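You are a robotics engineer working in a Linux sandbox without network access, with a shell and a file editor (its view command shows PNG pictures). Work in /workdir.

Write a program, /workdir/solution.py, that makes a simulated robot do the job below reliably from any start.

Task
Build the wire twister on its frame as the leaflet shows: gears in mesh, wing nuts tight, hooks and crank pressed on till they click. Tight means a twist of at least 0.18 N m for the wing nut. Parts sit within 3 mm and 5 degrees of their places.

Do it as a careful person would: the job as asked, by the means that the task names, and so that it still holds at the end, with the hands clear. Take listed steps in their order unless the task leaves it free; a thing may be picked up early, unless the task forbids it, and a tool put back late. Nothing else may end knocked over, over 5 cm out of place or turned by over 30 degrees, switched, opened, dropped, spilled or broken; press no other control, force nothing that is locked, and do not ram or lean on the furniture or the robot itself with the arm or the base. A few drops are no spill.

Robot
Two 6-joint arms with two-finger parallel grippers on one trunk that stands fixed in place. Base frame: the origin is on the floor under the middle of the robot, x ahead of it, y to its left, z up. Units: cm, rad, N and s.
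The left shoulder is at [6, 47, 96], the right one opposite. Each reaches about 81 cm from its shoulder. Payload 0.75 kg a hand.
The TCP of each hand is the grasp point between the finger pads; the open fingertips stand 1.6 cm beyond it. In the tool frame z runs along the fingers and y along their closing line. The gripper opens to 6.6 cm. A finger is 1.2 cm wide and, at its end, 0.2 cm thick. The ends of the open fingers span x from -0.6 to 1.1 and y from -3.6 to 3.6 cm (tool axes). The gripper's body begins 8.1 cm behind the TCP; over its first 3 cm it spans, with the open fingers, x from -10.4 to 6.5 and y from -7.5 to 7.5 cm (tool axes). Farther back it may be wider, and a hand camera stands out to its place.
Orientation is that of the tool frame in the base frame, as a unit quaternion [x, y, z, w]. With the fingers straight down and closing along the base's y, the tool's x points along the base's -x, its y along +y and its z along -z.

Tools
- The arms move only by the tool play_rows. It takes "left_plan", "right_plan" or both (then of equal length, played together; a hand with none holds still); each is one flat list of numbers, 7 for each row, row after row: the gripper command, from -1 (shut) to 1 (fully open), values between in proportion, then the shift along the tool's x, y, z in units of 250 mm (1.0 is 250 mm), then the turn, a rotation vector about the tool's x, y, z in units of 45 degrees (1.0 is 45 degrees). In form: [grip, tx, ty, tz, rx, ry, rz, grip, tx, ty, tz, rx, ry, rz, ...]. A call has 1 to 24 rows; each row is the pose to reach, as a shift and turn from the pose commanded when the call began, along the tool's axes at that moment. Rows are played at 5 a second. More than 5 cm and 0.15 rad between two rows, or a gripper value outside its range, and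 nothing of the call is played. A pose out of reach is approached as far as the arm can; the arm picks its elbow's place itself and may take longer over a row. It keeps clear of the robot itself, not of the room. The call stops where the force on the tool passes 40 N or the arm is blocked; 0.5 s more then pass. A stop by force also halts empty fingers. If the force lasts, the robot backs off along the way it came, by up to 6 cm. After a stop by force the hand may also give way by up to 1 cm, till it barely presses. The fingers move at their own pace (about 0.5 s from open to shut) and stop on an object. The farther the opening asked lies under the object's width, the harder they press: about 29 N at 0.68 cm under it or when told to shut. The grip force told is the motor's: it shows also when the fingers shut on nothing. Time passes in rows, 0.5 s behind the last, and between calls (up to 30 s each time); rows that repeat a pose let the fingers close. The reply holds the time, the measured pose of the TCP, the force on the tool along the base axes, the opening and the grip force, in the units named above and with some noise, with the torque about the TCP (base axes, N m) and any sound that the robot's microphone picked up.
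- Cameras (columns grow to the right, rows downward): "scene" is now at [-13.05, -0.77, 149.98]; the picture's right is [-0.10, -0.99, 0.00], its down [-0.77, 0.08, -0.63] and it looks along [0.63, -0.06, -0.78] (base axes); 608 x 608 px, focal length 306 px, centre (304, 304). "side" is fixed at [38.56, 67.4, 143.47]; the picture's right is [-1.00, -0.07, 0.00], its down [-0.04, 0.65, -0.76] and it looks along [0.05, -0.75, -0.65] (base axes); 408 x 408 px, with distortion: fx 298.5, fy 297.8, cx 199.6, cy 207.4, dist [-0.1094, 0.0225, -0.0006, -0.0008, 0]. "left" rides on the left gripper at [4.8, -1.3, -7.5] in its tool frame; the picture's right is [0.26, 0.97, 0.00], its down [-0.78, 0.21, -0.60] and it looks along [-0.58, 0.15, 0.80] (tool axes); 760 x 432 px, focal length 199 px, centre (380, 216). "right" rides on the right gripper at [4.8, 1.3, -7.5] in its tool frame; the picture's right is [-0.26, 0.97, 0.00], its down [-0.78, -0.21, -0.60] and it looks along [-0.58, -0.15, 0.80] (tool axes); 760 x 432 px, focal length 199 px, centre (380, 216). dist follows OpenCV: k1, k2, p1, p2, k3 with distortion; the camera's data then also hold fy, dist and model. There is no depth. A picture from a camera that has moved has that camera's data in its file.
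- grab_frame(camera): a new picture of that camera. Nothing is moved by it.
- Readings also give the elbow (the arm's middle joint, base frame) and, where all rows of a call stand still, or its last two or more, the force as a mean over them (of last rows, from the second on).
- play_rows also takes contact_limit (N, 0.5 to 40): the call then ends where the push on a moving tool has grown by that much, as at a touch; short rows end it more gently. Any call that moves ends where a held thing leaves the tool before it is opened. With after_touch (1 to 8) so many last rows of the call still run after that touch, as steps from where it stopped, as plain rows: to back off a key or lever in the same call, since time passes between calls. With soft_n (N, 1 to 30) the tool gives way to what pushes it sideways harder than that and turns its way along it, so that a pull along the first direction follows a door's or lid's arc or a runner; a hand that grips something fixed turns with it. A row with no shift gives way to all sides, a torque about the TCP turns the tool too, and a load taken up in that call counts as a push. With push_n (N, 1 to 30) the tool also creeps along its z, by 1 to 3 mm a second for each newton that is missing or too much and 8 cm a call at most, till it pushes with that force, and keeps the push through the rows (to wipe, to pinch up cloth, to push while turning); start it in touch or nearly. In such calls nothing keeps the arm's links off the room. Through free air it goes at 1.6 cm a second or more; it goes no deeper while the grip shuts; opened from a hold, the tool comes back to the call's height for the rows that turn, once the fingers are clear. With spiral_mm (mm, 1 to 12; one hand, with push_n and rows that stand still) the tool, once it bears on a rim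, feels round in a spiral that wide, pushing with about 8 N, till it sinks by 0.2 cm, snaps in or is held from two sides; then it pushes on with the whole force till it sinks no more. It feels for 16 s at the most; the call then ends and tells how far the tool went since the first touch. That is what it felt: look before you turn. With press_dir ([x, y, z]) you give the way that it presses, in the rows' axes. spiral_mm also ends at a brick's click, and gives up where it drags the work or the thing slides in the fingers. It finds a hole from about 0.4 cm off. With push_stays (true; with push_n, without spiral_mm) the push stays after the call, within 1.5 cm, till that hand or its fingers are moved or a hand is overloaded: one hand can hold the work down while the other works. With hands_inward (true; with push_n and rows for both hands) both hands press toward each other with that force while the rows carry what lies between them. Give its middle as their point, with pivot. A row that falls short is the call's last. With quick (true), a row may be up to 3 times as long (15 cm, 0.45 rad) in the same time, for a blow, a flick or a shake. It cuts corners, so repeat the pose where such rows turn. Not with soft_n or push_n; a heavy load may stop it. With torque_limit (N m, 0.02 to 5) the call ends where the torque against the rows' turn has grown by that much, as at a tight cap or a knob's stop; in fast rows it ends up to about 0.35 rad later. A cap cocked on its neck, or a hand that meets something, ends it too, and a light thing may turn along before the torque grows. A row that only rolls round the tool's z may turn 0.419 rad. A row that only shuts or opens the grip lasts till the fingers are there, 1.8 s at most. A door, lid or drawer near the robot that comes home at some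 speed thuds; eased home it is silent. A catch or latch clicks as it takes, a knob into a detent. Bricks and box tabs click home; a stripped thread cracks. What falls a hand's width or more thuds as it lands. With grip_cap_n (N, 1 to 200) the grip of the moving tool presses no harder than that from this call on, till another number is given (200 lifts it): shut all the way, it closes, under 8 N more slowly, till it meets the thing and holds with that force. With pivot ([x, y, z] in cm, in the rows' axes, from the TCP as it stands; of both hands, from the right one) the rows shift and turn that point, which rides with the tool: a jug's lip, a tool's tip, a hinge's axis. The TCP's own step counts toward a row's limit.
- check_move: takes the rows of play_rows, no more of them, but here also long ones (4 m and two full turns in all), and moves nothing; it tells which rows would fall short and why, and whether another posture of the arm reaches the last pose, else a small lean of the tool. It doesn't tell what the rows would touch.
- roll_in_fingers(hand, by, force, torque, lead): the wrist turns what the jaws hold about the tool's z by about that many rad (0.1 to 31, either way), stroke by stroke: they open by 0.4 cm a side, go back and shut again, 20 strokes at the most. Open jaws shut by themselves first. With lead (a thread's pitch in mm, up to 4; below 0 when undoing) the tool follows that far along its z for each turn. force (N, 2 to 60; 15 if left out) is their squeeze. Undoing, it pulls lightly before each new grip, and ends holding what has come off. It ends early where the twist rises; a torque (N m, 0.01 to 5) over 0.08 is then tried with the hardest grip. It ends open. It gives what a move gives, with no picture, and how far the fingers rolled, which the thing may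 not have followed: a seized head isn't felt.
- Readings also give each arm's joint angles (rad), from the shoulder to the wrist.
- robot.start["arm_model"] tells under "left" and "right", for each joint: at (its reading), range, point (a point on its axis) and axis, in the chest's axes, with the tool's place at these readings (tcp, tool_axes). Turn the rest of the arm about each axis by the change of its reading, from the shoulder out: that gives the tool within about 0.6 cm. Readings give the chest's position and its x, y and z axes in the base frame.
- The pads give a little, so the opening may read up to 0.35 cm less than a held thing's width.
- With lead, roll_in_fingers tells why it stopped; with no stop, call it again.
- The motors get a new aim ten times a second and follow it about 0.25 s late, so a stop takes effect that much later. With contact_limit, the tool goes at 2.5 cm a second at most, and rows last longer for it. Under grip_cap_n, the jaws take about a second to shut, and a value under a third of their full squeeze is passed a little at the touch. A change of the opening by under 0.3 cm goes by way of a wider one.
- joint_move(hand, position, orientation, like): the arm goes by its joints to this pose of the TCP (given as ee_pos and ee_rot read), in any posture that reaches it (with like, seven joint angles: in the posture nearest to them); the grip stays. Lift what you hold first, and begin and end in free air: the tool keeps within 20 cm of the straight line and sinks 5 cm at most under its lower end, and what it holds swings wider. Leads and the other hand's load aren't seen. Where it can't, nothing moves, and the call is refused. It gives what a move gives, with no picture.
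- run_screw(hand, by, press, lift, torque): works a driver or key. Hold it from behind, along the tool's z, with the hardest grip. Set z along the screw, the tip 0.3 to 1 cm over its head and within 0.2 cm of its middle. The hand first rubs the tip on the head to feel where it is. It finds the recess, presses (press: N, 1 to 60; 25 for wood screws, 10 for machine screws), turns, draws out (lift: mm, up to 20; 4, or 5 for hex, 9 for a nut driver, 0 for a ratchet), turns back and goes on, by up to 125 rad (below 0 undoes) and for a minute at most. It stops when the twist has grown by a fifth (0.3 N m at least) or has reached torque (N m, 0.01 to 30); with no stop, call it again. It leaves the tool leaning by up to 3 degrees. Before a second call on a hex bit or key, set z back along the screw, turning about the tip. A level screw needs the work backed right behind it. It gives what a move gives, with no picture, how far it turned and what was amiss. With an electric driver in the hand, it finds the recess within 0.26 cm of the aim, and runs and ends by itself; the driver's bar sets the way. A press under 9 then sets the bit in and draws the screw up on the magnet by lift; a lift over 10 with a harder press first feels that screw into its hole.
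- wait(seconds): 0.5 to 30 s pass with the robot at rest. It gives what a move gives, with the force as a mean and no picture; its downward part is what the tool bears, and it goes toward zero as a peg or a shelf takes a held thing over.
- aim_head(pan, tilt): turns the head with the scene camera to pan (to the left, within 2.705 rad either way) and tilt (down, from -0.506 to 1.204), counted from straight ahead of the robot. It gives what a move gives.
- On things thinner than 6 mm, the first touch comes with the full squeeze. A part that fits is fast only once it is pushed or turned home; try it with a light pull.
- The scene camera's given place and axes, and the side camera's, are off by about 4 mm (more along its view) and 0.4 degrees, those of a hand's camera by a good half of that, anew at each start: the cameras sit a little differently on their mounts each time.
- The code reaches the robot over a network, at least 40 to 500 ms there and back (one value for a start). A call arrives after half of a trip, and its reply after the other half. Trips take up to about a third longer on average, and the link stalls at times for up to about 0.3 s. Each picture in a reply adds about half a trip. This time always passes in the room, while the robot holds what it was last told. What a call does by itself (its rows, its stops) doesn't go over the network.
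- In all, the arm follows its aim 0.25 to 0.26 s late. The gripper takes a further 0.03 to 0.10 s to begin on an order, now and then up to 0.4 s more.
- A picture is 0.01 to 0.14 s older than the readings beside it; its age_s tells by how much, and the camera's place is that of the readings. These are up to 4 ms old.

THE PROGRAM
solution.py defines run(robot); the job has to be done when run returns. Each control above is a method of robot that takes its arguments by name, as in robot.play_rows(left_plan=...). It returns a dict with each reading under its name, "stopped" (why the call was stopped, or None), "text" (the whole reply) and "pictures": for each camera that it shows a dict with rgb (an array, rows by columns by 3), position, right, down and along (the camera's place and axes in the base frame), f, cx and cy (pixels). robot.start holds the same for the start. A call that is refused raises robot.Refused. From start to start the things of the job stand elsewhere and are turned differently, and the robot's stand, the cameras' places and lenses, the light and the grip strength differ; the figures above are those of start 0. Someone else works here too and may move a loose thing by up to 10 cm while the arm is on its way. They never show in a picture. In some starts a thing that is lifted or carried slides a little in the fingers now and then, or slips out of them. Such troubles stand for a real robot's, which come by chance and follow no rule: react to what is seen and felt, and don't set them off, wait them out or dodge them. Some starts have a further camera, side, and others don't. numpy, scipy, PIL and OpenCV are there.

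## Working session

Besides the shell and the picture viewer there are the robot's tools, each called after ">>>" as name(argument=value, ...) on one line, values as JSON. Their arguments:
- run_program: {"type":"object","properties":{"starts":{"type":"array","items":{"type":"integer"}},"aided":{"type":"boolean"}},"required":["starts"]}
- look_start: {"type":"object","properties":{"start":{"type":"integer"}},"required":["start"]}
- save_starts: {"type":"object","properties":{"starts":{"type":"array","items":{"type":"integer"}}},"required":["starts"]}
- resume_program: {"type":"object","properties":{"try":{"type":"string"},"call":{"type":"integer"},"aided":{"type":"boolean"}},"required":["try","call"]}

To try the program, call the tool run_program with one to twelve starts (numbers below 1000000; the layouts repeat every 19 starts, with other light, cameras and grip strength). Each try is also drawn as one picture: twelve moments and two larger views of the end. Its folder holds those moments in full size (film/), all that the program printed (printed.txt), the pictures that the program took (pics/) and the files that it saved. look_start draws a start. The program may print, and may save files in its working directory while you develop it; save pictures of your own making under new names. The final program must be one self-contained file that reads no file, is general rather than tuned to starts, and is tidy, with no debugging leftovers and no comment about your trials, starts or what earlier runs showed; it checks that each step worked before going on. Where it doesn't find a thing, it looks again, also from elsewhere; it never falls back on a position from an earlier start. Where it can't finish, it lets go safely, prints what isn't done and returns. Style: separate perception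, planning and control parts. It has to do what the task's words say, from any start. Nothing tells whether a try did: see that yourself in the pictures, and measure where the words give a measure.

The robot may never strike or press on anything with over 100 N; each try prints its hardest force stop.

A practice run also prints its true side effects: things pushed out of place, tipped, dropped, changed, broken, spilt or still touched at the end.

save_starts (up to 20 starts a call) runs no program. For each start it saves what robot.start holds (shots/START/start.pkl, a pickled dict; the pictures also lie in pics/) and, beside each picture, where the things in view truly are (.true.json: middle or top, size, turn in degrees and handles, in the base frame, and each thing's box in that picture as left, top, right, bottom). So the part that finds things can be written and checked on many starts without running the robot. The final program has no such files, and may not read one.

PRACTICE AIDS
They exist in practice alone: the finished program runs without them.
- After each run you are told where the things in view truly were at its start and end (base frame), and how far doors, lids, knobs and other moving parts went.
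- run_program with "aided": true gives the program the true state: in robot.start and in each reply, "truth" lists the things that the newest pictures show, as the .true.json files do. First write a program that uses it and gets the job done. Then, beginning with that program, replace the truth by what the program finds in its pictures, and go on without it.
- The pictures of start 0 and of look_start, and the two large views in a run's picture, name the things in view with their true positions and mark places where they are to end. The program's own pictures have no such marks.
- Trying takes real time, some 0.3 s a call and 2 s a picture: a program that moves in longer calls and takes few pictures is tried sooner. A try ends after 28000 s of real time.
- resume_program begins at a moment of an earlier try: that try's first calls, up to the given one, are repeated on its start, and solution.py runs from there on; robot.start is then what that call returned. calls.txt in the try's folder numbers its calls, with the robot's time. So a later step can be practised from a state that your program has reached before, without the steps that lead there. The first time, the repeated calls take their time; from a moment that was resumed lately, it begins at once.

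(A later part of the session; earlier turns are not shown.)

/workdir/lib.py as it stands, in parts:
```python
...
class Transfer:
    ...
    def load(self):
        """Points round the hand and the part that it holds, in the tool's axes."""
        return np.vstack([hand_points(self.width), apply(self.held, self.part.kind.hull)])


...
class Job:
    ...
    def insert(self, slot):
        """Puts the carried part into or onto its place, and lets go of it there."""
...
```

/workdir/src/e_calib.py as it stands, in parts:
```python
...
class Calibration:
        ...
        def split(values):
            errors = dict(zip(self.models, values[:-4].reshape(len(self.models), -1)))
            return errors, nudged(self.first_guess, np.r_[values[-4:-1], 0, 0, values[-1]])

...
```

>>> run_program(starts=[55,56,57,58])

```text
start 55: the program ran to its end; ended at 1737 s after 789 calls; force stops 0; side effects: none; picture: runs/039_start55/film.png
truly, at the start (base frame, cm): flanged bush middle [39.1, 19.3, 75.5], turned -115.0 degrees; flanged bush middle [37.0, 14.7, 75.5], turned -115.0 degrees; flanged bush middle [34.9, 10.2, 75.5], turned -115.0 degrees; flanged bush middle [32.8, 5.7, 75.5], turned -115.0 degrees; flanged bush middle [30.6, 1.2, 75.5], turned -115.0 degrees; large gear middle [67.3, -22.4, 76.6], turned -87.0 degrees; small gear middle [57.4, -21.4, 77.0], turned -87.0 degrees; small gear middle [61.1, -27.0, 77.0], turned -87.0 degrees; small gear middle [57.9, -33.0, 77.0], turned -87.0 degrees; crank gear middle [67.7, -31.1, 77.0], turned -87.0 degrees; spacer sleeve middle [47.9, 23.3, 75.1], turned -111.0 degrees; spacer sleeve middle [70.5, 18.3, 75.1], turned -101.0 degrees; gear cover middle [61.4, 15.2, 75.2], turned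 -90.0 degrees; wing nut middle [37.4, -17.9, 75.0], turned -104.0 degrees; wing nut middle [43.7, -17.4, 75.0], turned -86.0 degrees; wire hook middle [36.9, -36.9, 76.1], turned -103.0 degrees
truly, at the end (base frame, cm): flanged bush middle [56.6, 1.6, 76.3], turned -163.0 degrees; flanged bush middle [52.8, -4.7, 76.3], turned -166.0 degrees; flanged bush middle [60.2, -4.9, 76.3], turned -142.0 degrees; flanged bush middle [56.5, -2.7, 76.3], turned -118.0 degrees; flanged bush middle [56.5, -7.5, 76.3], turned -142.0 degrees; large gear middle [56.5, -2.7, 77.8], turned -67.0 degrees; small gear middle [52.8, -4.8, 78.2], turned -65.0 degrees; small gear middle [60.2, -4.9, 78.2], turned -57.0 degrees; small gear middle [56.6, 1.7, 78.2], turned -13.0 degrees; crank gear middle [56.5, -7.5, 78.2], turned -58.0 degrees; spacer sleeve middle [61.3, 2.3, 77.7], turned -95.0 degrees; spacer sleeve middle [51.6, -10.8, 77.7], turned -117.0 degrees; gear cover middle [56.5, -4.1, 80.0], turned -91.0 degrees; wing nut middle [61.3, 2.4, 80.6], turned 57.0 degrees; wing nut middle [51.7, -10.8, 80.6], turned -55.0 degrees; wire hook middle [52.8, -4.8, 81.9], turned -30.0 degrees
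Setback: a wing nut is not where it was seen.
The wire twister is built.

start 56: the program ran to its end; ended at 1671 s after 745 calls; force stops 0; side effects: none; picture: runs/039_start56/film.png
truly, at the start (base frame, cm): flanged bush middle [40.3, 17.5, 75.5], turned -119.0 degrees; flanged bush middle [37.8, 13.2, 75.5], turned -119.0 degrees; flanged bush middle [35.4, 8.8, 75.5], turned -119.0 degrees; flanged bush middle [32.9, 4.5, 75.5], turned -119.0 degrees; flanged bush middle [30.5, 0.1, 75.5], turned -119.0 degrees; large gear middle [65.2, -22.1, 76.6], turned -91.0 degrees; small gear middle [55.5, -20.5, 77.0], turned -91.0 degrees; small gear middle [58.7, -26.4, 77.0], turned -91.0 degrees; small gear middle [55.2, -32.1, 77.0], turned -91.0 degrees; crank gear middle [65.0, -30.9, 77.0], turned -91.0 degrees; spacer sleeve middle [50.8, 26.3, 75.1], turned -106.0 degrees; spacer sleeve middle [46.3, 23.8, 75.1], turned -68.0 degrees; gear cover middle [62.1, 16.1, 75.2], turned -101.0 degrees; wing nut middle [44.3, -20.4, 75.0], turned -66.0 degrees; wing nut middle [40.2, -28.2, 75.0], turned -129.0 degrees; wire hook middle [48.4, -27.5, 76.1], turned -118.0 degrees
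truly, at the end (base frame, cm): flanged bush middle [56.6, 1.4, 76.3], turned -163.0 degrees; flanged bush middle [60.1, -5.1, 76.3], turned -144.0 degrees; flanged bush middle [56.4, -7.7, 76.3], turned -144.0 degrees; flanged bush middle [56.5, -2.9, 76.3], turned -141.0 degrees; flanged bush middle [52.8, -4.9, 76.3], turned -144.0 degrees; large gear middle [56.5, -2.9, 77.8], turned -75.0 degrees; small gear middle [52.8, -4.9, 78.2], turned -90.0 degrees; small gear middle [60.1, -5.1, 78.2], turned -42.0 degrees; small gear middle [56.6, 1.4, 78.2], turned 4.0 degrees; crank gear middle [56.4, -7.7, 78.2], turned -48.0 degrees; spacer sleeve middle [61.4, 2.0, 77.7], turned 177.0 degrees; spacer sleeve middle [51.6, -10.9, 77.7], turned -110.0 degrees; gear cover middle [56.5, -4.4, 80.0], turned -91.0 degrees; wing nut middle [51.6, -11.0, 80.6], turned -57.0 degrees; wing nut middle [61.3, 2.1, 80.6], turned 70.0 degrees; wire hook middle [60.1, -5.1, 81.9], turned -135.0 degrees
Setback: a bush has slipped out of the fingers.
The wire twister is built.

start 57: the program ran to its end; ended at 1976 s after 843 calls; force stops 0; side effects: none; picture: runs/039_start57/film.png
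truly, at the start (base frame, cm): flanged bush middle [35.6, 25.4, 75.5], turned -86.0 degrees; flanged bush middle [36.0, 20.4, 75.5], turned -86.0 degrees; flanged bush middle [36.4, 15.5, 75.5], turned -86.0 degrees; flanged bush middle [36.7, 10.5, 75.5], turned -86.0 degrees; flanged bush middle [37.1, 5.5, 75.5], turned -86.0 degrees; large gear middle [67.1, -22.8, 76.6], turned -85.0 degrees; small gear middle [57.2, -22.3, 77.0], turned -85.0 degrees; small gear middle [61.1, -27.8, 77.0], turned -85.0 degrees; small gear middle [58.2, -33.8, 77.0], turned -85.0 degrees; crank gear middle [67.8, -31.6, 77.0], turned -85.0 degrees; spacer sleeve middle [46.9, 29.6, 75.1], turned -109.0 degrees; spacer sleeve middle [51.8, 22.5, 75.1], turned -58.0 degrees; gear cover middle [62.8, 15.4, 75.2], turned -93.0 degrees; wing nut middle [42.2, -22.3, 75.0], turned -79.0 degrees; wing nut middle [46.2, -18.9, 75.0], turned -93.0 degrees; wire hook middle [47.6, -40.6, 76.1], turned -94.0 degrees
truly, at the end (base frame, cm): flanged bush middle [56.7, 1.1, 76.3], turned -49.0 degrees; flanged bush middle [52.6, -5.0, 76.3], turned -105.0 degrees; flanged bush middle [56.4, -3.2, 76.3], turned -111.0 degrees; flanged bush middle [59.9, -5.6, 76.3], turned -115.0 degrees; flanged bush middle [56.1, -8.0, 76.3], turned -111.0 degrees; large gear middle [56.4, -3.2, 77.8], turned -68.0 degrees; small gear middle [52.6, -5.0, 78.2], turned -75.0 degrees; small gear middle [59.9, -5.5, 78.2], turned -102.0 degrees; small gear middle [56.7, 1.1, 78.2], turned -87.0 degrees; crank gear middle [56.1, -8.0, 78.2], turned -61.0 degrees; spacer sleeve middle [51.1, -11.0, 77.7], turned -160.0 degrees; spacer sleeve middle [61.5, 1.5, 77.7], turned -45.0 degrees; gear cover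 middle [56.3, -4.6, 80.0], turned -94.0 degrees; wing nut middle [51.1, -11.0, 80.6], turned -65.0 degrees; wing nut middle [61.5, 1.6, 80.6], turned 68.0 degrees; wire hook middle [52.6, -5.0, 81.9], turned -36.0 degrees
Setback: a bush has tipped in the fingers.
Setback: a wing nut is not where it was seen.
The wire twister is built.

start 58: the program ran to its end; ended at 2102 s after 808 calls; force stops 0; side effects: none; picture: runs/039_start58/film.png
truly, at the start (base frame, cm): flanged bush middle [44.3, 18.3, 75.5], turned -87.0 degrees; flanged bush middle [44.6, 13.3, 75.5], turned -87.0 degrees; flanged bush middle [44.8, 8.3, 75.5], turned -87.0 degrees; flanged bush middle [45.0, 3.3, 75.5], turned -87.0 degrees; flanged bush middle [45.3, -1.7, 75.5], turned -87.0 degrees; large gear middle [63.3, -24.0, 76.6], turned -81.0 degrees; small gear middle [53.4, -24.2, 77.0], turned -81.0 degrees; small gear middle [57.7, -29.4, 77.0], turned -81.0 degrees; small gear middle [55.2, -35.6, 77.0], turned -81.0 degrees; crank gear middle [64.7, -32.7, 77.0], turned -81.0 degrees; spacer sleeve middle [51.8, 31.6, 75.1], turned -57.0 degrees; spacer sleeve middle [58.9, 28.5, 75.1], turned -101.0 degrees; gear cover middle [59.3, 16.0, 75.2], turned -87.0 degrees; wing nut middle [41.8, -8.9, 75.0], turned -56.0 degrees; wing nut middle [35.1, -22.8, 75.0], turned -126.0 degrees; wire hook middle [46.7, -28.8, 76.1], turned -96.0 degrees
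truly, at the end (base frame, cm): flanged bush middle [52.9, -5.4, 76.3], turned -63.0 degrees; flanged bush middle [56.8, 0.8, 76.3], turned -49.0 degrees; flanged bush middle [56.7, -3.5, 76.3], turned -102.0 degrees; flanged bush middle [60.3, -5.7, 76.3], turned -103.0 degrees; flanged bush middle [56.5, -8.3, 76.3], turned -102.0 degrees; large gear middle [56.7, -3.4, 77.9], turned -65.0 degrees; small gear middle [52.9, -5.4, 78.2], turned -74.0 degrees; small gear middle [60.3, -5.7, 78.2], turned -101.0 degrees; small gear middle [56.8, 0.8, 78.2], turned 26.0 degrees; crank gear middle [56.5, -8.3, 78.2], turned -14.0 degrees; spacer sleeve middle [51.7, -11.4, 77.7], turned -112.0 degrees; spacer sleeve middle [61.6, 1.4, 77.7], turned -164.0 degrees; gear cover middle [56.5, -4.9, 80.0], turned -92.0 degrees; wing nut middle [51.7, -11.5, 80.6], turned -58.0 degrees; wing nut middle [61.5, 1.5, 80.6], turned 65.0 degrees; wire hook middle [60.3, -5.7, 81.9], turned -103.0 degrees
Setback: a sleeve is not where it was seen.
The wire twister is built.
```

```bash
cd /workdir; ls runs/039_start55 runs/039_start55/film; ls runs/039_start55/pics | wc -l; grep -v "play_rows$\|grab_frame$\|joint_move$" runs/039_start55/calls.txt | head -20; ls runs/039_start55/pics | tail -8
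```

```text
runs/039_start55:
calls.txt
film
film.png
pics
printed.txt
solution.py

runs/039_start55/film:
00_0s.png
01_65s.png
02_105s.png
03_164s.png
04_265s.png
05_423s.png
06_587s.png
07_806s.png
08_1004s.png
09_1243s.png
10_1454s.png
11_1737s.png
306
3 4.4 s aim_head
831_right.json
831_right.png
834_right.json
834_right.png
840_right.json
840_right.png
850_right.json
850_right.png
```

View /workdir/runs/039_start55/film.png

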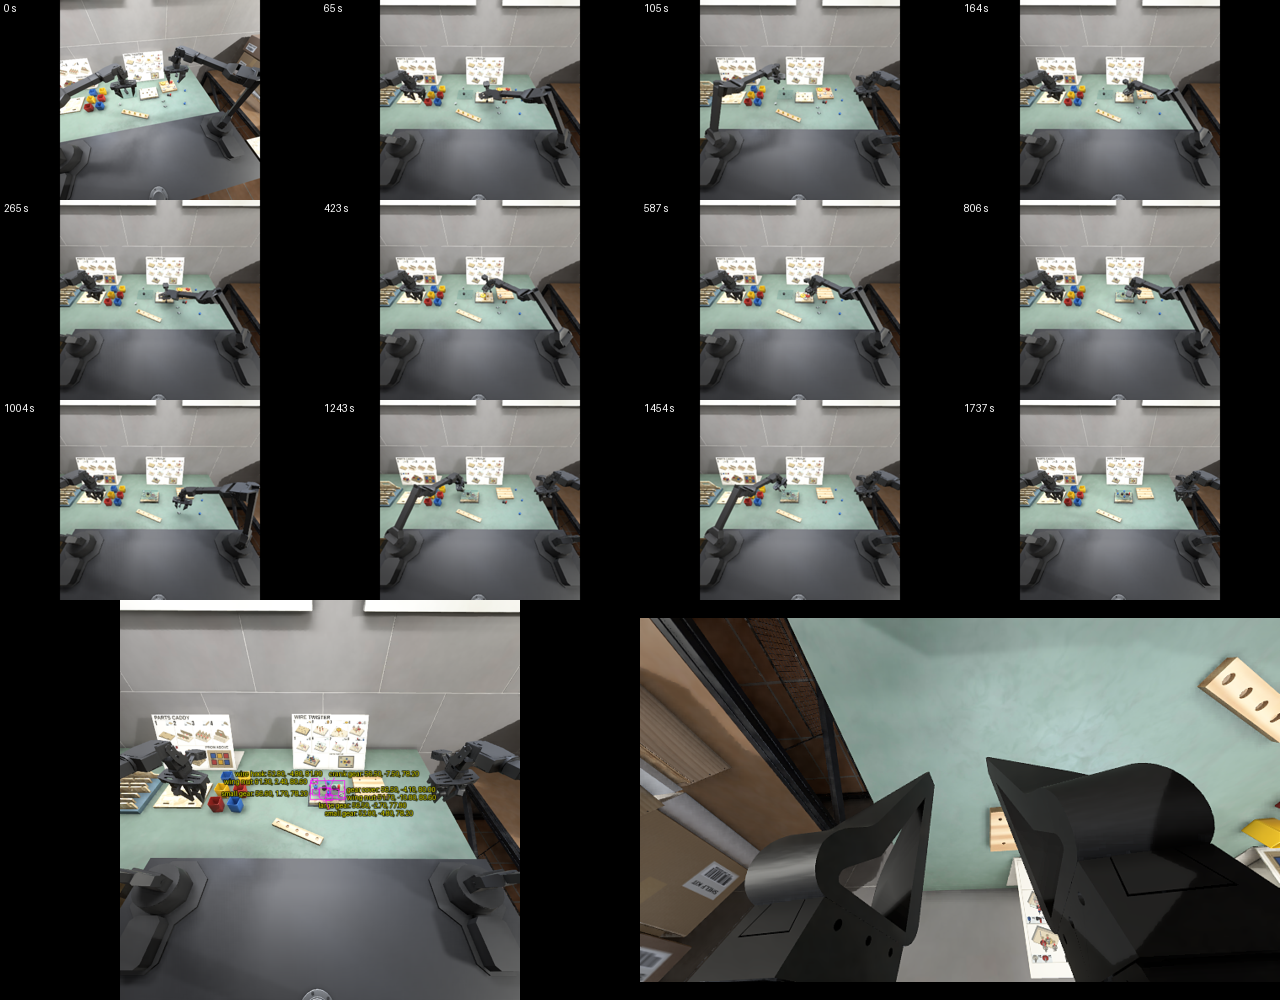

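```bash
cd /workdir && cat > last.py <<'EOF'
import sys,glob,cv2,numpy as np
ims=[]
for r in sorted(sum((glob.glob('/workdir/runs/%s*'%a) for a in sys.argv[1:]),[])):
    f=max(glob.glob(r+'/pics/*.png'),key=lambda f:int(f.split('/')[-1].split('_')[0]))
    im=cv2.imread(f)[::-1,::-1][100:432,160:600];im=cv2.resize(im,None,fx=1.4,fy=1.4,interpolation=cv2.INTER_CUBIC).copy()
    cv2.putText(im,r.split('/')[-1],(4,18),0,.6,(0,255,255),2);ims.append(im)
while len(ims)%2: ims.append(0*ims[0])
cv2.imwrite('/workdir/v/last.png',np.vstack([np.hstack(ims[i:i+2]) for i in range(0,len(ims),2)]))
EOF
python3 last.py 039
```

```text
(no output)
```

View /workdir/v/last.png

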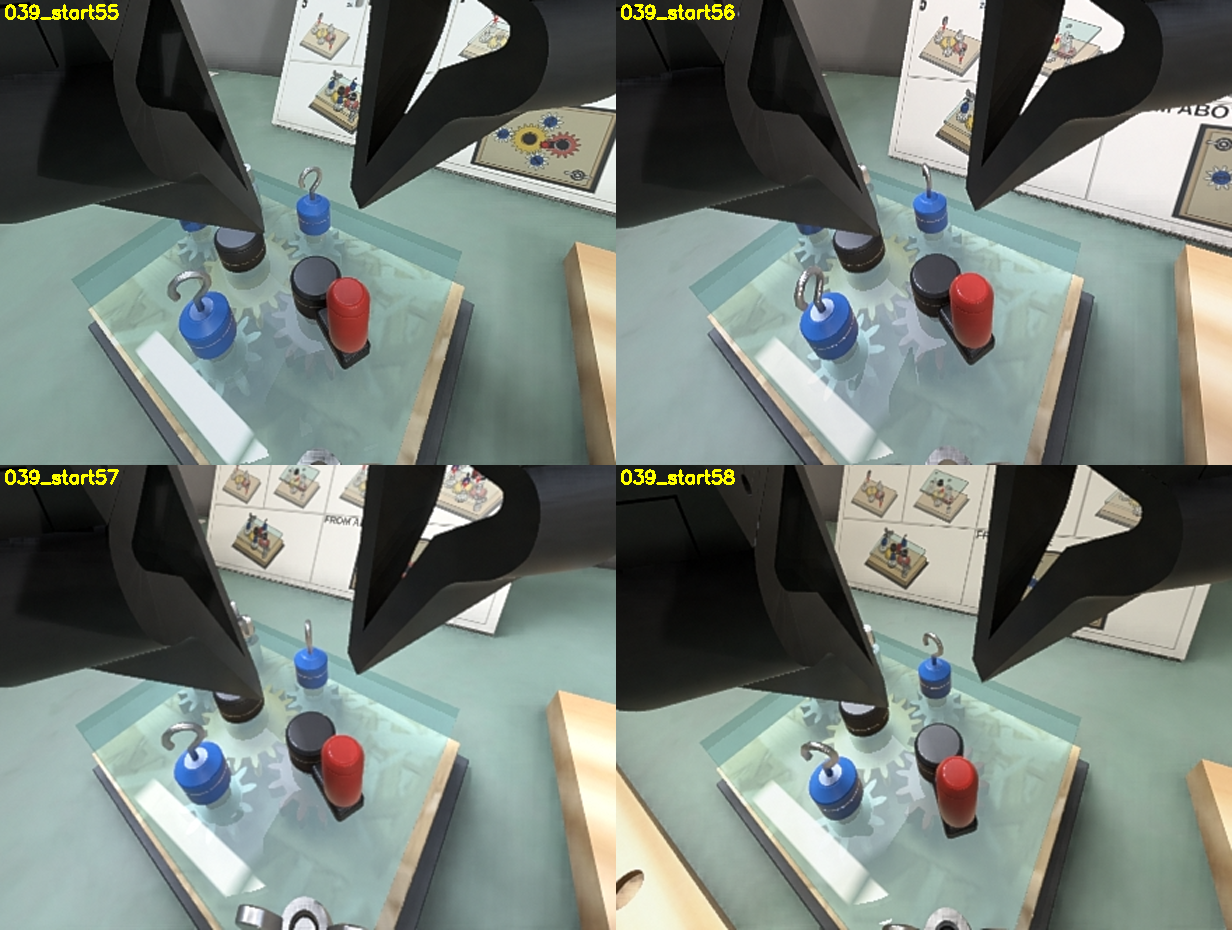

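```bash
cd /workdir && cat > seq.py <<'EOF'
import sys,glob,json,numpy as np
def seq(r):
    out=[]
    for f in sorted(glob.glob('/workdir/runs/%s/pics/*.json'%r),key=lambda f:int(f.split('/')[-1].split('_')[0])):
        p=json.load(open(f));ray=np.array(p['along'])-.33*np.array(p['down']);c=np.array(p['position']);t=c+ray*(75-c[2])/ray[2]
        out.append((f.split('/')[-1][:-5],c,t))
    return out
if __name__=='__main__':
    for r in sys.argv[1:]:
        S=seq(r);print(r)
        # print the pictures just before each later survey
        hi=[abs(c[2]-101)<2.5 and (abs(c[1]+28)<3) for _,c,_ in S]
        for i in range(30,len(S)-2):
            if hi[i] and hi[i+1] and not hi[i-1]:
                print('  ',' | '.join('%s z%.0f ->%.0f,%.0f'%(n,c[2],*t[:2]) for n,c,t in S[i-4:i+1]))
EOF
python3 seq.py 039_start55 039_start56 039_start57 039_start58
```

```text
039_start55
   550_right z97 ->41,-2 | 554_left z86 ->43,3 | 557_left z87 ->43,2 | 560_left z84 ->43,3 | 564_right z101 ->43,-31
039_start56
039_start57
   648_left z86 ->36,4 | 653_right z86 ->49,-1 | 656_right z87 ->52,-2 | 659_right z84 ->50,-1 | 663_right z102 ->42,-29
039_start58
   417_left z86 ->35,8 | 421_right z88 ->52,-11 | 424_right z86 ->52,-12 | 427_right z86 ->52,-10 | 432_right z102 ->42,-29
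```

```bash
cd /workdir && python3 - <<'EOF'
import sys;sys.path.insert(0,'/workdir')
from seq import *
for r,a,b in (('039_start55',480,565),('039_start57',560,665),('039_start58',335,433)):
    print(r,' | '.join('%s z%.0f %.0f,%.0f'%(n[:5],c[2],*t[:2]) for n,c,t in seq(r) if a<=int(n.split('_')[0])<=b))
EOF
```

```text
039_start55 487_r z93 53,-11 | 498_r z93 53,-11 | 502_l z89 61,-10 | 504_l z86 61,-11 | 518_l z87 62,4 | 523_r z90 38,-18 | 525_r z86 37,-17 | 538_l z88 39,-2 | 540_l z94 58,11 | 544_r z94 43,-1 | 547_r z94 40,-2 | 550_r z97 41,-2 | 554_l z86 43,3 | 557_l z87 43,2 | 560_l z84 43,3 | 564_r z101 43,-31
039_start57 562_r z92 52,-10 | 572_r z92 52,-10 | 577_l z90 63,-11 | 579_l z87 63,-12 | 595_l z88 65,1 | 599_r z91 46,-18 | 601_r z86 45,-18 | 615_l z89 41,-2 | 617_l z84 40,-2 | 619_l z95 58,9 | 623_r z94 40,-1 | 626_r z94 41,1 | 628_r z97 41,-1 | 632_l z87 42,4 | 635_l z85 43,3 | 639_l z85 41,4 | 642_l z88 37,3 | 645_l z86 37,3 | 648_l z86 36,4 | 653_r z86 49,-1 | 656_r z87 52,-2 | 659_r z84 50,-1 | 663_r z102 42,-29 | 665_r z101 55,-29
039_start58 342_l z87 69,-6 | 352_l z86 68,-5 | 355_l z91 52,31 | 357_l z86 51,32 | 371_r z91 37,-2 | 373_r z86 36,-2 | 375_r z94 58,-2 | 377_r z94 37,-2 | 380_r z94 38,-1 | 382_r z97 37,-1 | 384_r z90 54,0 | 387_r z85 52,-2 | 390_r z87 51,2 | 392_r z88 44,-3 | 395_r z85 44,-3 | 398_r z85 44,-2 | 403_l z87 52,-0 | 405_l z89 51,-7 | 408_l z86 51,1 | 410_l z89 35,6 | 413_l z86 35,4 | 417_l z86 35,8 | 421_r z88 52,-11 | 424_r z86 52,-12 | 427_r z86 52,-10 | 432_r z102 42,-29
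```

```bash
cd /workdir && python3 - <<'EOF'
import cv2,numpy as np
L=[('55','525_right'),('55','538_left'),('55','544_right'),('57','615_left'),('57','617_left'),('57','623_right'),('58','371_right'),('58','373_right'),('58','377_right')]
ims=[]
for s,n in L:
    im=cv2.imread('runs/039_start%s/pics/%s.png'%(s,n))[::-1,::-1][110:432,150:610].copy();cv2.putText(im,s+' '+n,(4,16),0,.55,(0,255,255),2);ims.append(im)
cv2.imwrite('v/a.png',np.vstack([np.hstack(ims[i:i+3]) for i in (0,3,6)]))
EOF
```

```text
(no output)
```

View /workdir/v/a.png

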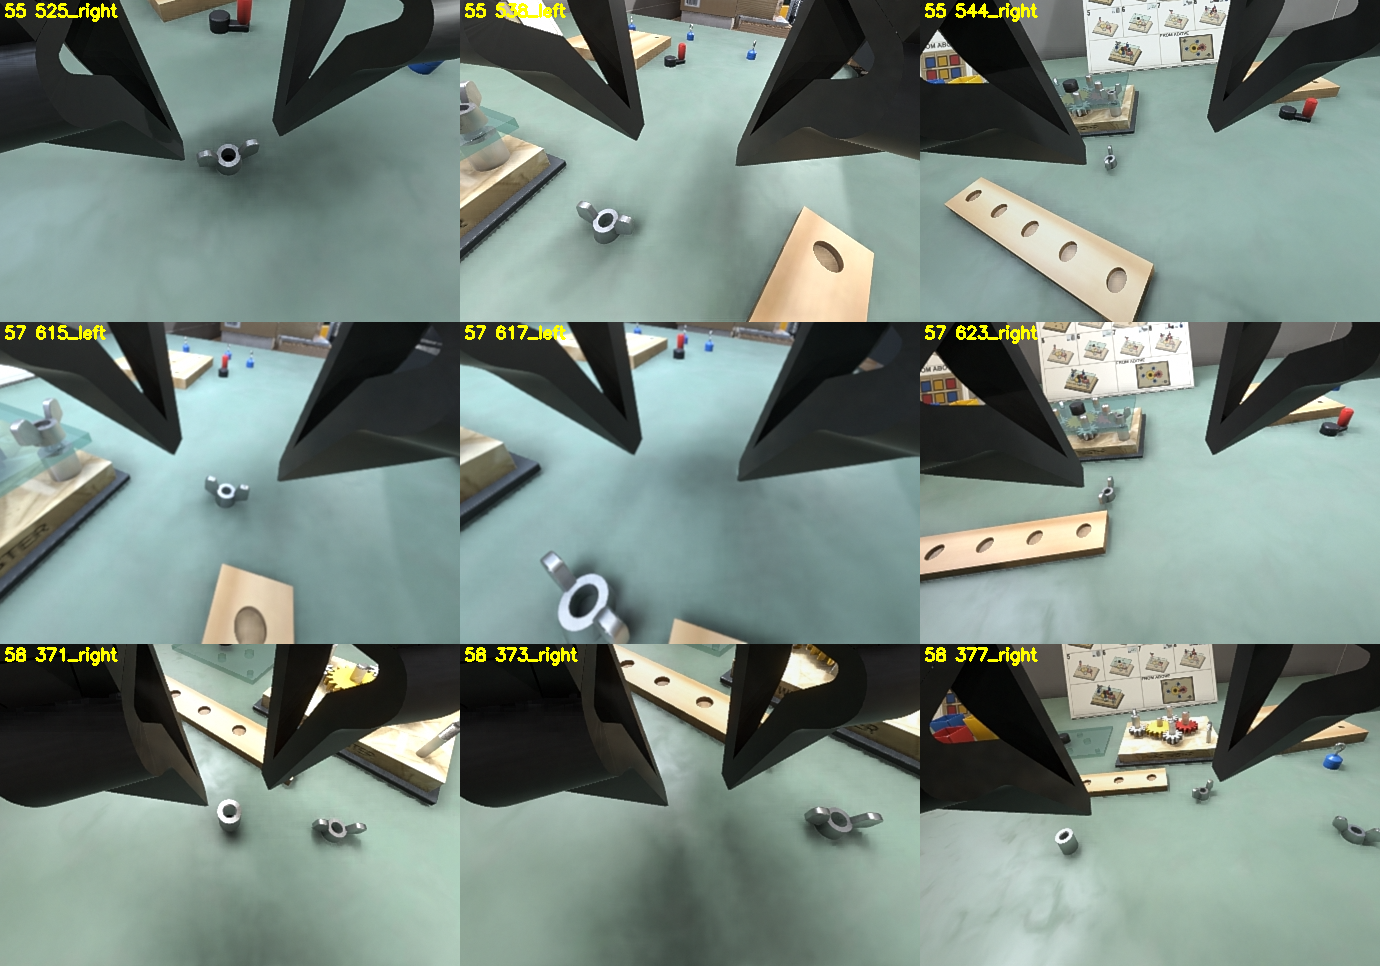

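>>> run_program(starts=[59,60,61,62,63,64])

```text
start 59: the program ran to its end; ended at 1764 s after 786 calls; force stops 0; side effects: none; picture: runs/040_start59/film.png
truly, at the start (base frame, cm): flanged bush middle [35.9, 26.0, 75.5], turned -80.0 degrees; flanged bush middle [36.8, 21.1, 75.5], turned -80.0 degrees; flanged bush middle [37.6, 16.2, 75.5], turned -80.0 degrees; flanged bush middle [38.5, 11.2, 75.5], turned -80.0 degrees; flanged bush middle [39.4, 6.3, 75.5], turned -80.0 degrees; large gear middle [66.8, -22.1, 76.6], turned -89.0 degrees; small gear middle [57.0, -20.8, 77.0], turned -89.0 degrees; small gear middle [60.4, -26.5, 77.0], turned -89.0 degrees; small gear middle [57.1, -32.4, 77.0], turned -89.0 degrees; crank gear middle [66.9, -30.9, 77.0], turned -89.0 degrees; spacer sleeve middle [48.8, 28.0, 75.1], turned -67.0 degrees; spacer sleeve middle [52.0, 24.1, 75.1], turned -69.0 degrees; gear cover middle [65.6, 15.9, 75.2], turned -102.0 degrees; wing nut middle [41.8, -15.8, 75.0], turned -50.0 degrees; wing nut middle [42.0, -30.8, 75.0], turned -152.0 degrees; wire hook middle [49.3, -41.9, 76.1], turned -117.0 degrees
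truly, at the end (base frame, cm): flanged bush middle [56.3, 0.5, 76.3], turned -38.0 degrees; flanged bush middle [52.6, -5.9, 76.3], turned -40.0 degrees; flanged bush middle [56.3, -3.8, 76.3], turned -105.0 degrees; flanged bush middle [60.0, -5.9, 76.3], turned -102.0 degrees; flanged bush middle [56.3, -8.6, 76.3], turned -101.0 degrees; large gear middle [56.3, -3.8, 77.8], turned -70.0 degrees; small gear middle [52.6, -5.9, 78.2], turned -95.0 degrees; small gear middle [60.0, -5.9, 78.2], turned -46.0 degrees; small gear middle [56.3, 0.6, 78.2], turned -72.0 degrees; crank gear middle [56.3, -8.6, 78.2], turned -55.0 degrees; spacer sleeve middle [61.1, 1.3, 77.7], turned -149.0 degrees; spacer sleeve middle [51.6, -11.9, 77.7], turned -115.0 degrees; gear cover middle [56.3, -5.2, 80.0], turned -90.0 degrees; wing nut middle [51.6, -11.9, 80.6], turned -69.0 degrees; wing nut middle [61.1, 1.3, 80.6], turned 63.0 degrees; wire hook middle [60.0, -5.9, 81.9], turned -25.0 degrees
Setback: a sleeve is not where it was seen.
The wire twister is built.

start 60: the program ran to its end; ended at 1939 s after 739 calls; force stops 0; side effects: none; picture: runs/040_start60/film.png
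truly, at the start (base frame, cm): flanged bush middle [38.1, 27.1, 75.5], turned -99.0 degrees; flanged bush middle [37.3, 22.2, 75.5], turned -99.0 degrees; flanged bush middle [36.5, 17.2, 75.5], turned -99.0 degrees; flanged bush middle [35.7, 12.3, 75.5], turned -99.0 degrees; flanged bush middle [35.0, 7.4, 75.5], turned -99.0 degrees; large gear middle [62.1, -23.7, 76.6], turned -92.0 degrees; small gear middle [52.3, -22.0, 77.0], turned -92.0 degrees; small gear middle [55.5, -27.9, 77.0], turned -92.0 degrees; small gear middle [51.9, -33.6, 77.0], turned -92.0 degrees; crank gear middle [61.8, -32.5, 77.0], turned -92.0 degrees; spacer sleeve middle [46.7, 22.1, 75.1], turned -90.0 degrees; spacer sleeve middle [70.0, 22.1, 75.1], turned -79.0 degrees; gear cover middle [59.6, 17.1, 75.2], turned -91.0 degrees; wing nut middle [39.7, -18.8, 75.0], turned -75.0 degrees; wing nut middle [35.7, -20.7, 75.0], turned -90.0 degrees; wire hook middle [36.4, -38.6, 76.1], turned -78.0 degrees
truly, at the end (base frame, cm): flanged bush middle [56.7, 1.1, 76.3], turned -170.0 degrees; flanged bush middle [52.5, -5.1, 76.3], turned -65.0 degrees; flanged bush middle [56.4, -3.2, 76.3], turned -67.0 degrees; flanged bush middle [60.0, -5.6, 76.3], turned -131.0 degrees; flanged bush middle [56.1, -8.0, 76.3], turned -129.0 degrees; large gear middle [56.4, -3.2, 77.8], turned -77.0 degrees; small gear middle [52.5, -5.0, 78.2], turned -96.0 degrees; small gear middle [60.0, -5.5, 78.2], turned -48.0 degrees; small gear middle [56.7, 1.1, 78.2], turned 5.0 degrees; crank gear middle [56.1, -8.0, 78.2], turned -53.0 degrees; spacer sleeve middle [51.1, -11.0, 77.7], turned -133.0 degrees; spacer sleeve middle [61.5, 1.5, 77.7], turned -94.0 degrees; gear cover middle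 [56.3, -4.6, 80.0], turned -94.0 degrees; wing nut middle [51.1, -11.0, 80.6], turned -57.0 degrees; wing nut middle [61.5, 1.6, 80.6], turned 56.0 degrees; wire hook middle [52.5, -5.0, 81.9], turned -1.0 degrees
The wire twister is built.

start 61: the program ran to its end; ended at 1653 s after 741 calls; force stops 0; side effects: none; picture: runs/040_start61/film.png
truly, at the start (base frame, cm): flanged bush middle [43.6, 22.9, 75.5], turned -107.0 degrees; flanged bush middle [42.1, 18.1, 75.5], turned -107.0 degrees; flanged bush middle [40.7, 13.3, 75.5], turned -107.0 degrees; flanged bush middle [39.2, 8.5, 75.5], turned -107.0 degrees; flanged bush middle [37.7, 3.7, 75.5], turned -107.0 degrees; large gear middle [64.7, -23.9, 76.6], turned -99.0 degrees; small gear middle [55.2, -21.0, 77.0], turned -99.0 degrees; small gear middle [57.7, -27.3, 77.0], turned -99.0 degrees; small gear middle [53.5, -32.5, 77.0], turned -99.0 degrees; crank gear middle [63.4, -32.6, 77.0], turned -99.0 degrees; spacer sleeve middle [49.8, 28.5, 75.1], turned -106.0 degrees; spacer sleeve middle [67.3, 29.2, 75.1], turned -74.0 degrees; gear cover middle [59.3, 16.5, 75.2], turned -99.0 degrees; wing nut middle [43.1, -17.9, 75.0], turned -63.0 degrees; wing nut middle [47.8, -21.7, 75.0], turned -99.0 degrees; wire hook middle [42.2, -34.2, 76.1], turned -85.0 degrees
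truly, at the end (base frame, cm): flanged bush middle [56.7, 1.5, 76.3], turned -95.0 degrees; flanged bush middle [52.9, -4.8, 76.3], turned -76.0 degrees; flanged bush middle [56.6, -2.8, 76.3], turned -129.0 degrees; flanged bush middle [60.3, -5.0, 76.3], turned -129.0 degrees; flanged bush middle [56.5, -7.6, 76.3], turned -125.0 degrees; large gear middle [56.7, -2.8, 77.8], turned -82.0 degrees; small gear middle [52.9, -4.8, 78.2], turned -114.0 degrees; small gear middle [60.3, -5.0, 78.2], turned -103.0 degrees; small gear middle [56.7, 1.5, 78.2], turned -18.0 degrees; crank gear middle [56.6, -7.6, 78.2], turned -64.0 degrees; spacer sleeve middle [51.8, -10.8, 77.7], turned -155.0 degrees; spacer sleeve middle [61.5, 2.2, 77.7], turned -140.0 degrees; gear cover middle [56.6, -4.3, 80.0], turned -91.0 degrees; wing nut middle [51.7, -10.8, 80.6], turned -57.0 degrees; wing nut middle [61.5, 2.2, 80.6], turned 50.0 degrees; wire hook middle [52.9, -4.8, 81.9], turned -103.0 degrees
The wire twister is built.

start 62: the program ran to its end; ended at 1925 s after 745 calls; force stops 0; side effects: none; picture: runs/040_start62/film.png
truly, at the start (base frame, cm): flanged bush middle [43.5, 25.7, 75.5], turned -115.0 degrees; flanged bush middle [41.4, 21.2, 75.5], turned -115.0 degrees; flanged bush middle [39.3, 16.7, 75.5], turned -115.0 degrees; flanged bush middle [37.2, 12.1, 75.5], turned -115.0 degrees; flanged bush middle [35.1, 7.6, 75.5], turned -115.0 degrees; large gear middle [62.9, -21.2, 76.6], turned -86.0 degrees; small gear middle [53.0, -20.5, 77.0], turned -86.0 degrees; small gear middle [56.8, -26.0, 77.0], turned -86.0 degrees; small gear middle [53.8, -32.0, 77.0], turned -86.0 degrees; crank gear middle [63.5,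 -30.0, 77.0], turned -86.0 degrees; spacer sleeve middle [62.5, 29.4, 75.1], turned -75.0 degrees; spacer sleeve middle [53.4, 26.9, 75.1], turned -94.0 degrees; gear cover middle [57.9, 15.2, 75.2], turned -99.0 degrees; wing nut middle [33.4, -10.4, 75.0], turned -32.0 degrees; wing nut middle [41.0, -26.3, 75.0], turned -144.0 degrees; wire hook middle [38.6, -40.8, 76.1], turned -60.0 degrees
truly, at the end (base frame, cm): flanged bush middle [56.6, 1.1, 76.3], turned -171.0 degrees; flanged bush middle [52.9, -5.3, 76.3], turned -90.0 degrees; flanged bush middle [56.5, -3.3, 76.3], turned -63.0 degrees; flanged bush middle [60.2, -5.3, 76.3], turned -138.0 degrees; flanged bush middle [56.5, -8.1, 76.3], turned -140.0 degrees; large gear middle [56.5, -3.2, 77.8], turned -70.0 degrees; small gear middle [60.2, -5.3, 78.2], turned -48.0 degrees; small gear middle [56.6, 1.1, 78.2], turned -74.0 degrees; small gear middle [52.9, -5.3, 78.2], turned -59.0 degrees; crank gear middle [56.5, -8.1, 78.2], turned -52.0 degrees; spacer sleeve middle [61.3, 1.8, 77.7], turned -138.0 degrees; spacer sleeve middle [51.9, -11.4, 77.7], turned -131.0 degrees; gear cover middle [56.5, -4.7, 80.0], turned -90.0 degrees; wing nut middle [51.8, -11.4, 80.6], turned -52.0 degrees; wing nut middle [61.2, 1.9, 80.6], turned 75.0 degrees; wire hook middle [52.9, -5.3, 81.9], turned -79.0 degrees
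Setback: a bush has slipped out of the fingers.
The wire twister is built.

start 63: the program ran to its end; ended at 1862 s after 738 calls; force stops 0; side effects: none; picture: runs/040_start63/film.png
truly, at the start (base frame, cm): flanged bush middle [42.3, 28.1, 75.5], turned -111.0 degrees; flanged bush middle [40.5, 23.5, 75.5], turned -111.0 degrees; flanged bush middle [38.7, 18.8, 75.5], turned -111.0 degrees; flanged bush middle [36.9, 14.1, 75.5], turned -111.0 degrees; flanged bush middle [35.1, 9.5, 75.5], turned -111.0 degrees; large gear middle [68.0, -22.5, 76.6], turned -96.0 degrees; small gear middle [58.4, -20.1, 77.0], turned -96.0 degrees; small gear middle [61.1, -26.2, 77.0], turned -96.0 degrees; small gear middle [57.1, -31.6, 77.0], turned -96.0 degrees; crank gear middle [67.0, -31.3, 77.0], turned -96.0 degrees; spacer sleeve middle [49.9, 16.6, 75.1], turned -104.0 degrees; spacer sleeve middle [54.0, 33.1, 75.1], turned -88.0 degrees; gear cover middle [61.7, 15.7, 75.2], turned -80.0 degrees; wing nut middle [36.1, -15.4, 75.0], turned -94.0 degrees; wing nut middle [46.0, -28.6, 75.0], turned -112.0 degrees; wire hook middle [48.4, -36.8, 76.1], turned -112.0 degrees
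truly, at the end (base frame, cm): flanged bush middle [56.3, -3.0, 76.3], turned 178.0 degrees; flanged bush middle [56.4, 1.2, 76.3], turned -161.0 degrees; flanged bush middle [52.6, -5.1, 76.3], turned -138.0 degrees; flanged bush middle [60.0, -5.2, 76.3], turned -128.0 degrees; flanged bush middle [56.3, -7.9, 76.3], turned -136.0 degrees; large gear middle [56.3, -3.0, 77.8], turned -80.0 degrees; small gear middle [59.9, -5.2, 78.2], turned -106.0 degrees; small gear middle [56.4, 1.2, 78.2], turned -97.0 degrees; small gear middle [52.7, -5.1, 78.2], turned -80.0 degrees; crank gear middle [56.3, -7.9, 78.2], turned -67.0 degrees; spacer sleeve middle [61.1, 1.9, 77.7], turned -151.0 degrees; spacer sleeve middle [51.5, -11.0, 77.7], turned 145.0 degrees; gear cover middle [56.3, -4.5, 80.0], turned -91.0 degrees; wing nut middle [51.4, -11.1, 80.6], turned -61.0 degrees; wing nut middle [61.1, 2.0, 80.6], turned 20.0 degrees; wire hook middle [52.7, -5.1, 81.9], turned -58.0 degrees
Setback: a bush has slipped out of the fingers.
The wire twister is built.

start 64: the program ran to its end; ended at 1697 s after 732 calls; force stops 0; side effects: none; picture: runs/040_start64/film.png
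truly, at the start (base frame, cm): flanged bush middle [40.8, 27.3, 75.5], turned -92.0 degrees; flanged bush middle [40.6, 22.3, 75.5], turned -92.0 degrees; flanged bush middle [40.4, 17.3, 75.5], turned -92.0 degrees; flanged bush middle [40.2, 12.3, 75.5], turned -92.0 degrees; flanged bush middle [40.0, 7.3, 75.5], turned -92.0 degrees; large gear middle [65.6, -22.6, 76.6], turned -98.0 degrees; small gear middle [56.1, -19.9, 77.0], turned -98.0 degrees; small gear middle [58.7, -26.1, 77.0], turned -98.0 degrees; small gear middle [54.5, -31.3, 77.0], turned -98.0 degrees; crank gear middle [64.4, -31.3, 77.0], turned -98.0 degrees; spacer sleeve middle [47.7, 23.3, 75.1], turned -53.0 degrees; spacer sleeve middle [47.1, 15.6, 75.1], turned -90.0 degrees; gear cover middle [61.4, 16.9, 75.2], turned -96.0 degrees; wing nut middle [42.3, -22.2, 75.0], turned -64.0 degrees; wing nut middle [35.9, -16.9, 75.0], turned -110.0 degrees; wire hook middle [43.6, -33.7, 76.1], turned -86.0 degrees
truly, at the end (base frame, cm): flanged bush middle [56.7, 1.0, 76.3], turned -68.0 degrees; flanged bush middle [52.8, -5.2, 76.3], turned -60.0 degrees; flanged bush middle [56.5, -3.3, 76.3], turned -151.0 degrees; flanged bush middle [60.1, -5.5, 76.3], turned -129.0 degrees; flanged bush middle [56.4, -8.1, 76.3], turned -116.0 degrees; large gear middle [56.5, -3.3, 77.8], turned -81.0 degrees; small gear middle [56.7, 1.0, 78.2], turned -95.0 degrees; small gear middle [60.1, -5.5, 78.2], turned -103.0 degrees; small gear middle [52.8, -5.2, 78.2], turned -81.0 degrees; crank gear middle [56.4, -8.1, 78.2], turned -40.0 degrees; spacer sleeve middle [51.6, -11.3, 77.7], turned -95.0 degrees; spacer sleeve middle [61.4, 1.6, 77.7], turned -145.0 degrees; gear cover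 middle [56.5, -4.7, 80.0], turned -92.0 degrees; wing nut middle [51.6, -11.3, 80.6], turned -56.0 degrees; wing nut middle [61.4, 1.7, 80.6], turned 72.0 degrees; wire hook middle [52.8, -5.2, 81.9], turned -104.0 degrees
The wire twister is built.
```

```bash
cd /workdir; python3 last.py 040; cmp solution.py final_A.py && cmp solution.py runs/040_start64/solution.py && cmp solution.py runs/039_start55/solution.py && echo same; grep -n "open(\|pickle\|truth\|imwrite\|import \|print(" solution.py; grep -n "#" solution.py | grep -v "=====" | cut -c1-170
```

```text
same
6:import contextlib
7:import functools
8:import itertools
9:from dataclasses import dataclass, field
11:import cv2
12:import numpy as np
13:from scipy.optimize import least_squares
14:from scipy.spatial.transform import Rotation
2514:                print(f"Setback: {setback}.")
2530:            print(f"The hands are not parked: {setback}.")
2532:        print(f"Not done: {', '.join(undone)}." if undone else "The wire twister is built.")
2540:        print(f"Giving up: {setback}.")
17:# Geometry: poses
135:# Geometry: the arms
215:# Geometry: shapes, as far as their edges show in a picture
324:        self.period = period  # the turn after which it looks the same; 0 for a round thing
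325:        self.slack = slack  # how far from its origin the middle of its colour may seem to be
326:        self.clarity = clarity  # the share of its edges and colours that a good picture shows
327:        self.core = core  # a round piece of it, which can be found before its turn is known
350:# Geometry: the kit and the fingers
355:STAND_HEIGHT = 1.9  # of the rack and the tray in which bushes and gears are laid out
356:TABLE_TOP = ((19, 80), (-65, 58))  # the stretch of table, in x and y, that the arms work over
357:DECK = (-1982.0, 0, 2000.0, 82.5)  # the robot's own deck, as the rim of a vast cylinder: x, y, radius, top
358:KIT_AREA = ((21, 78), (-58, 44))  # the part of it on which the kit may be laid out
360:# The frame's origin is on top of its board, over the middle hole; x points away from the robot.
361:# A part's origin is the middle of its underside.
457:# The ways in which fingers close on a part: turns that bring their closing line from y to its place.
469:    width: float  # between the fingers
470:    tips: float  # height of the fingertips over its underside when they hold it
471:    depth: float  # how far it slides into or onto its place
472:    pillars: tuple  # upright cylinders (x, y, radius, height) that it fills
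473:    handles: tuple  # where it can be taken however it lies: x, height, width and the ways of closing
474:    stand: float = 0.0  # how far the stand that it is laid out in reaches round it; 0 for none
475:    sideways: float = None  # how far the hand's azimuth may be from its own x (None: any way)
476:    facing: float = 0.0  # the turn from its own x to that azimuth
477:    swing: float = 0.0  # how far it is turned clockwise at its place
564:    astray: bool = False  # whether it has fallen, and may lie in any way and on anything
591:# One finger in the tool's axes, with y counted outward from its pad; the tips are off the TCP in x.
630:# Perception: pictures, and shapes fitted to their edges
794:# Perception: where the hand and its camera truly are
799:    # Joint zeros, yield of three joints under weight, shift and turn of the camera, shift of the base.
921:# Perception: finding things
1236:# Planning: what is known of the bench
1261:    MIDDLE = (40, -2)  # a spot that both hands reach with ease
1266:        self.stale = True  # whether the loose parts have to be looked for anew
1267:        self.lost = None  # where the part in work was last known to be
1268:        self.mistaken = []  # parts that a close look did not bear out
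1269:        self.mishaps = []  # poses of the tool at which taking a part has failed
1270:        self.stands = np.zeros((0, 4))  # rough cylinders for the rack and the tray
1360:# Planning: the ways of the hands
1451:# Planning: which hand holds a part, and how
1519:    hold: np.ndarray  # the tool's pose in the part's axes
1520:    width: float  # of the part between the fingers
1521:    end: np.ndarray  # the part's pose where it is set down; None where it is only to be turned more upright
1523:    keyed: bool = False  # whether the part has to end turned as its goal is
1524:    held: np.ndarray = None  # the part's pose in the tool's axes, once it is gripped
1746:# Control: one soft arm
1751:    SAG = np.array([0, 0.045, 0.022, 0.025, 0.025, 0])  # rad for each metre of gravity lever
1752:    FRICTION = np.array([0.002, 0.004, 0.0075, 0.0025, 0.003, 0.0025])  # rad of lag
1753:    LOAD_FRICTION = np.array([0, 0.022, 0, 0, 0, 0])  # more lag for each metre of gravity lever
1754:    STIFFNESS = np.array([75, 280, 300, 65, 70, 30])  # N m / rad
1762:        self.extra_lag = np.zeros((2, 6))  # learnt, for each joint turning up and turning down
1913:# Control: the hand in touch with the work
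1918:    DRAG_LIFT = 6.5  # N; somewhat less than the frame weighs
1991:    WIDE, NARROW = 5.2, 2.4  # the openings at which the fingers pass the wings, and push them
1992:    PLAY = 48 * DEG  # the roll from square to the wings till the fingers meet them
1993:    SNUG, TIGHT = 0.125, 0.25  # N m; tight is well over what is asked
2051:# The job: looking
2056:    # Azimuth off the arm's bearing, tilt and roll (degrees) and distance of the looks at the bare frame.
2059:    # Each hand's lane (y) over the bench, and the x and tilt (degrees) of its looks along it.
2062:    # Azimuth and tilt (degrees) and distance of the looks for a fallen part, and at it.
2065:    LIKELY, SURE = 0.42, 0.58  # scores of a fallen part
2264:# The job: the leaflet's steps
2270:    # For each try at a place, how far farther out than it is seen the held part is taken to be.
2278:        self.carried = None  # the transfer whose part is in a hand
2279:        self.homed = None  # the slot in which a part was last felt to go home
2295:        if kind is NUTS and lean_of(part.place) > 45 * DEG:  # one of its wings lies right on the ground
```

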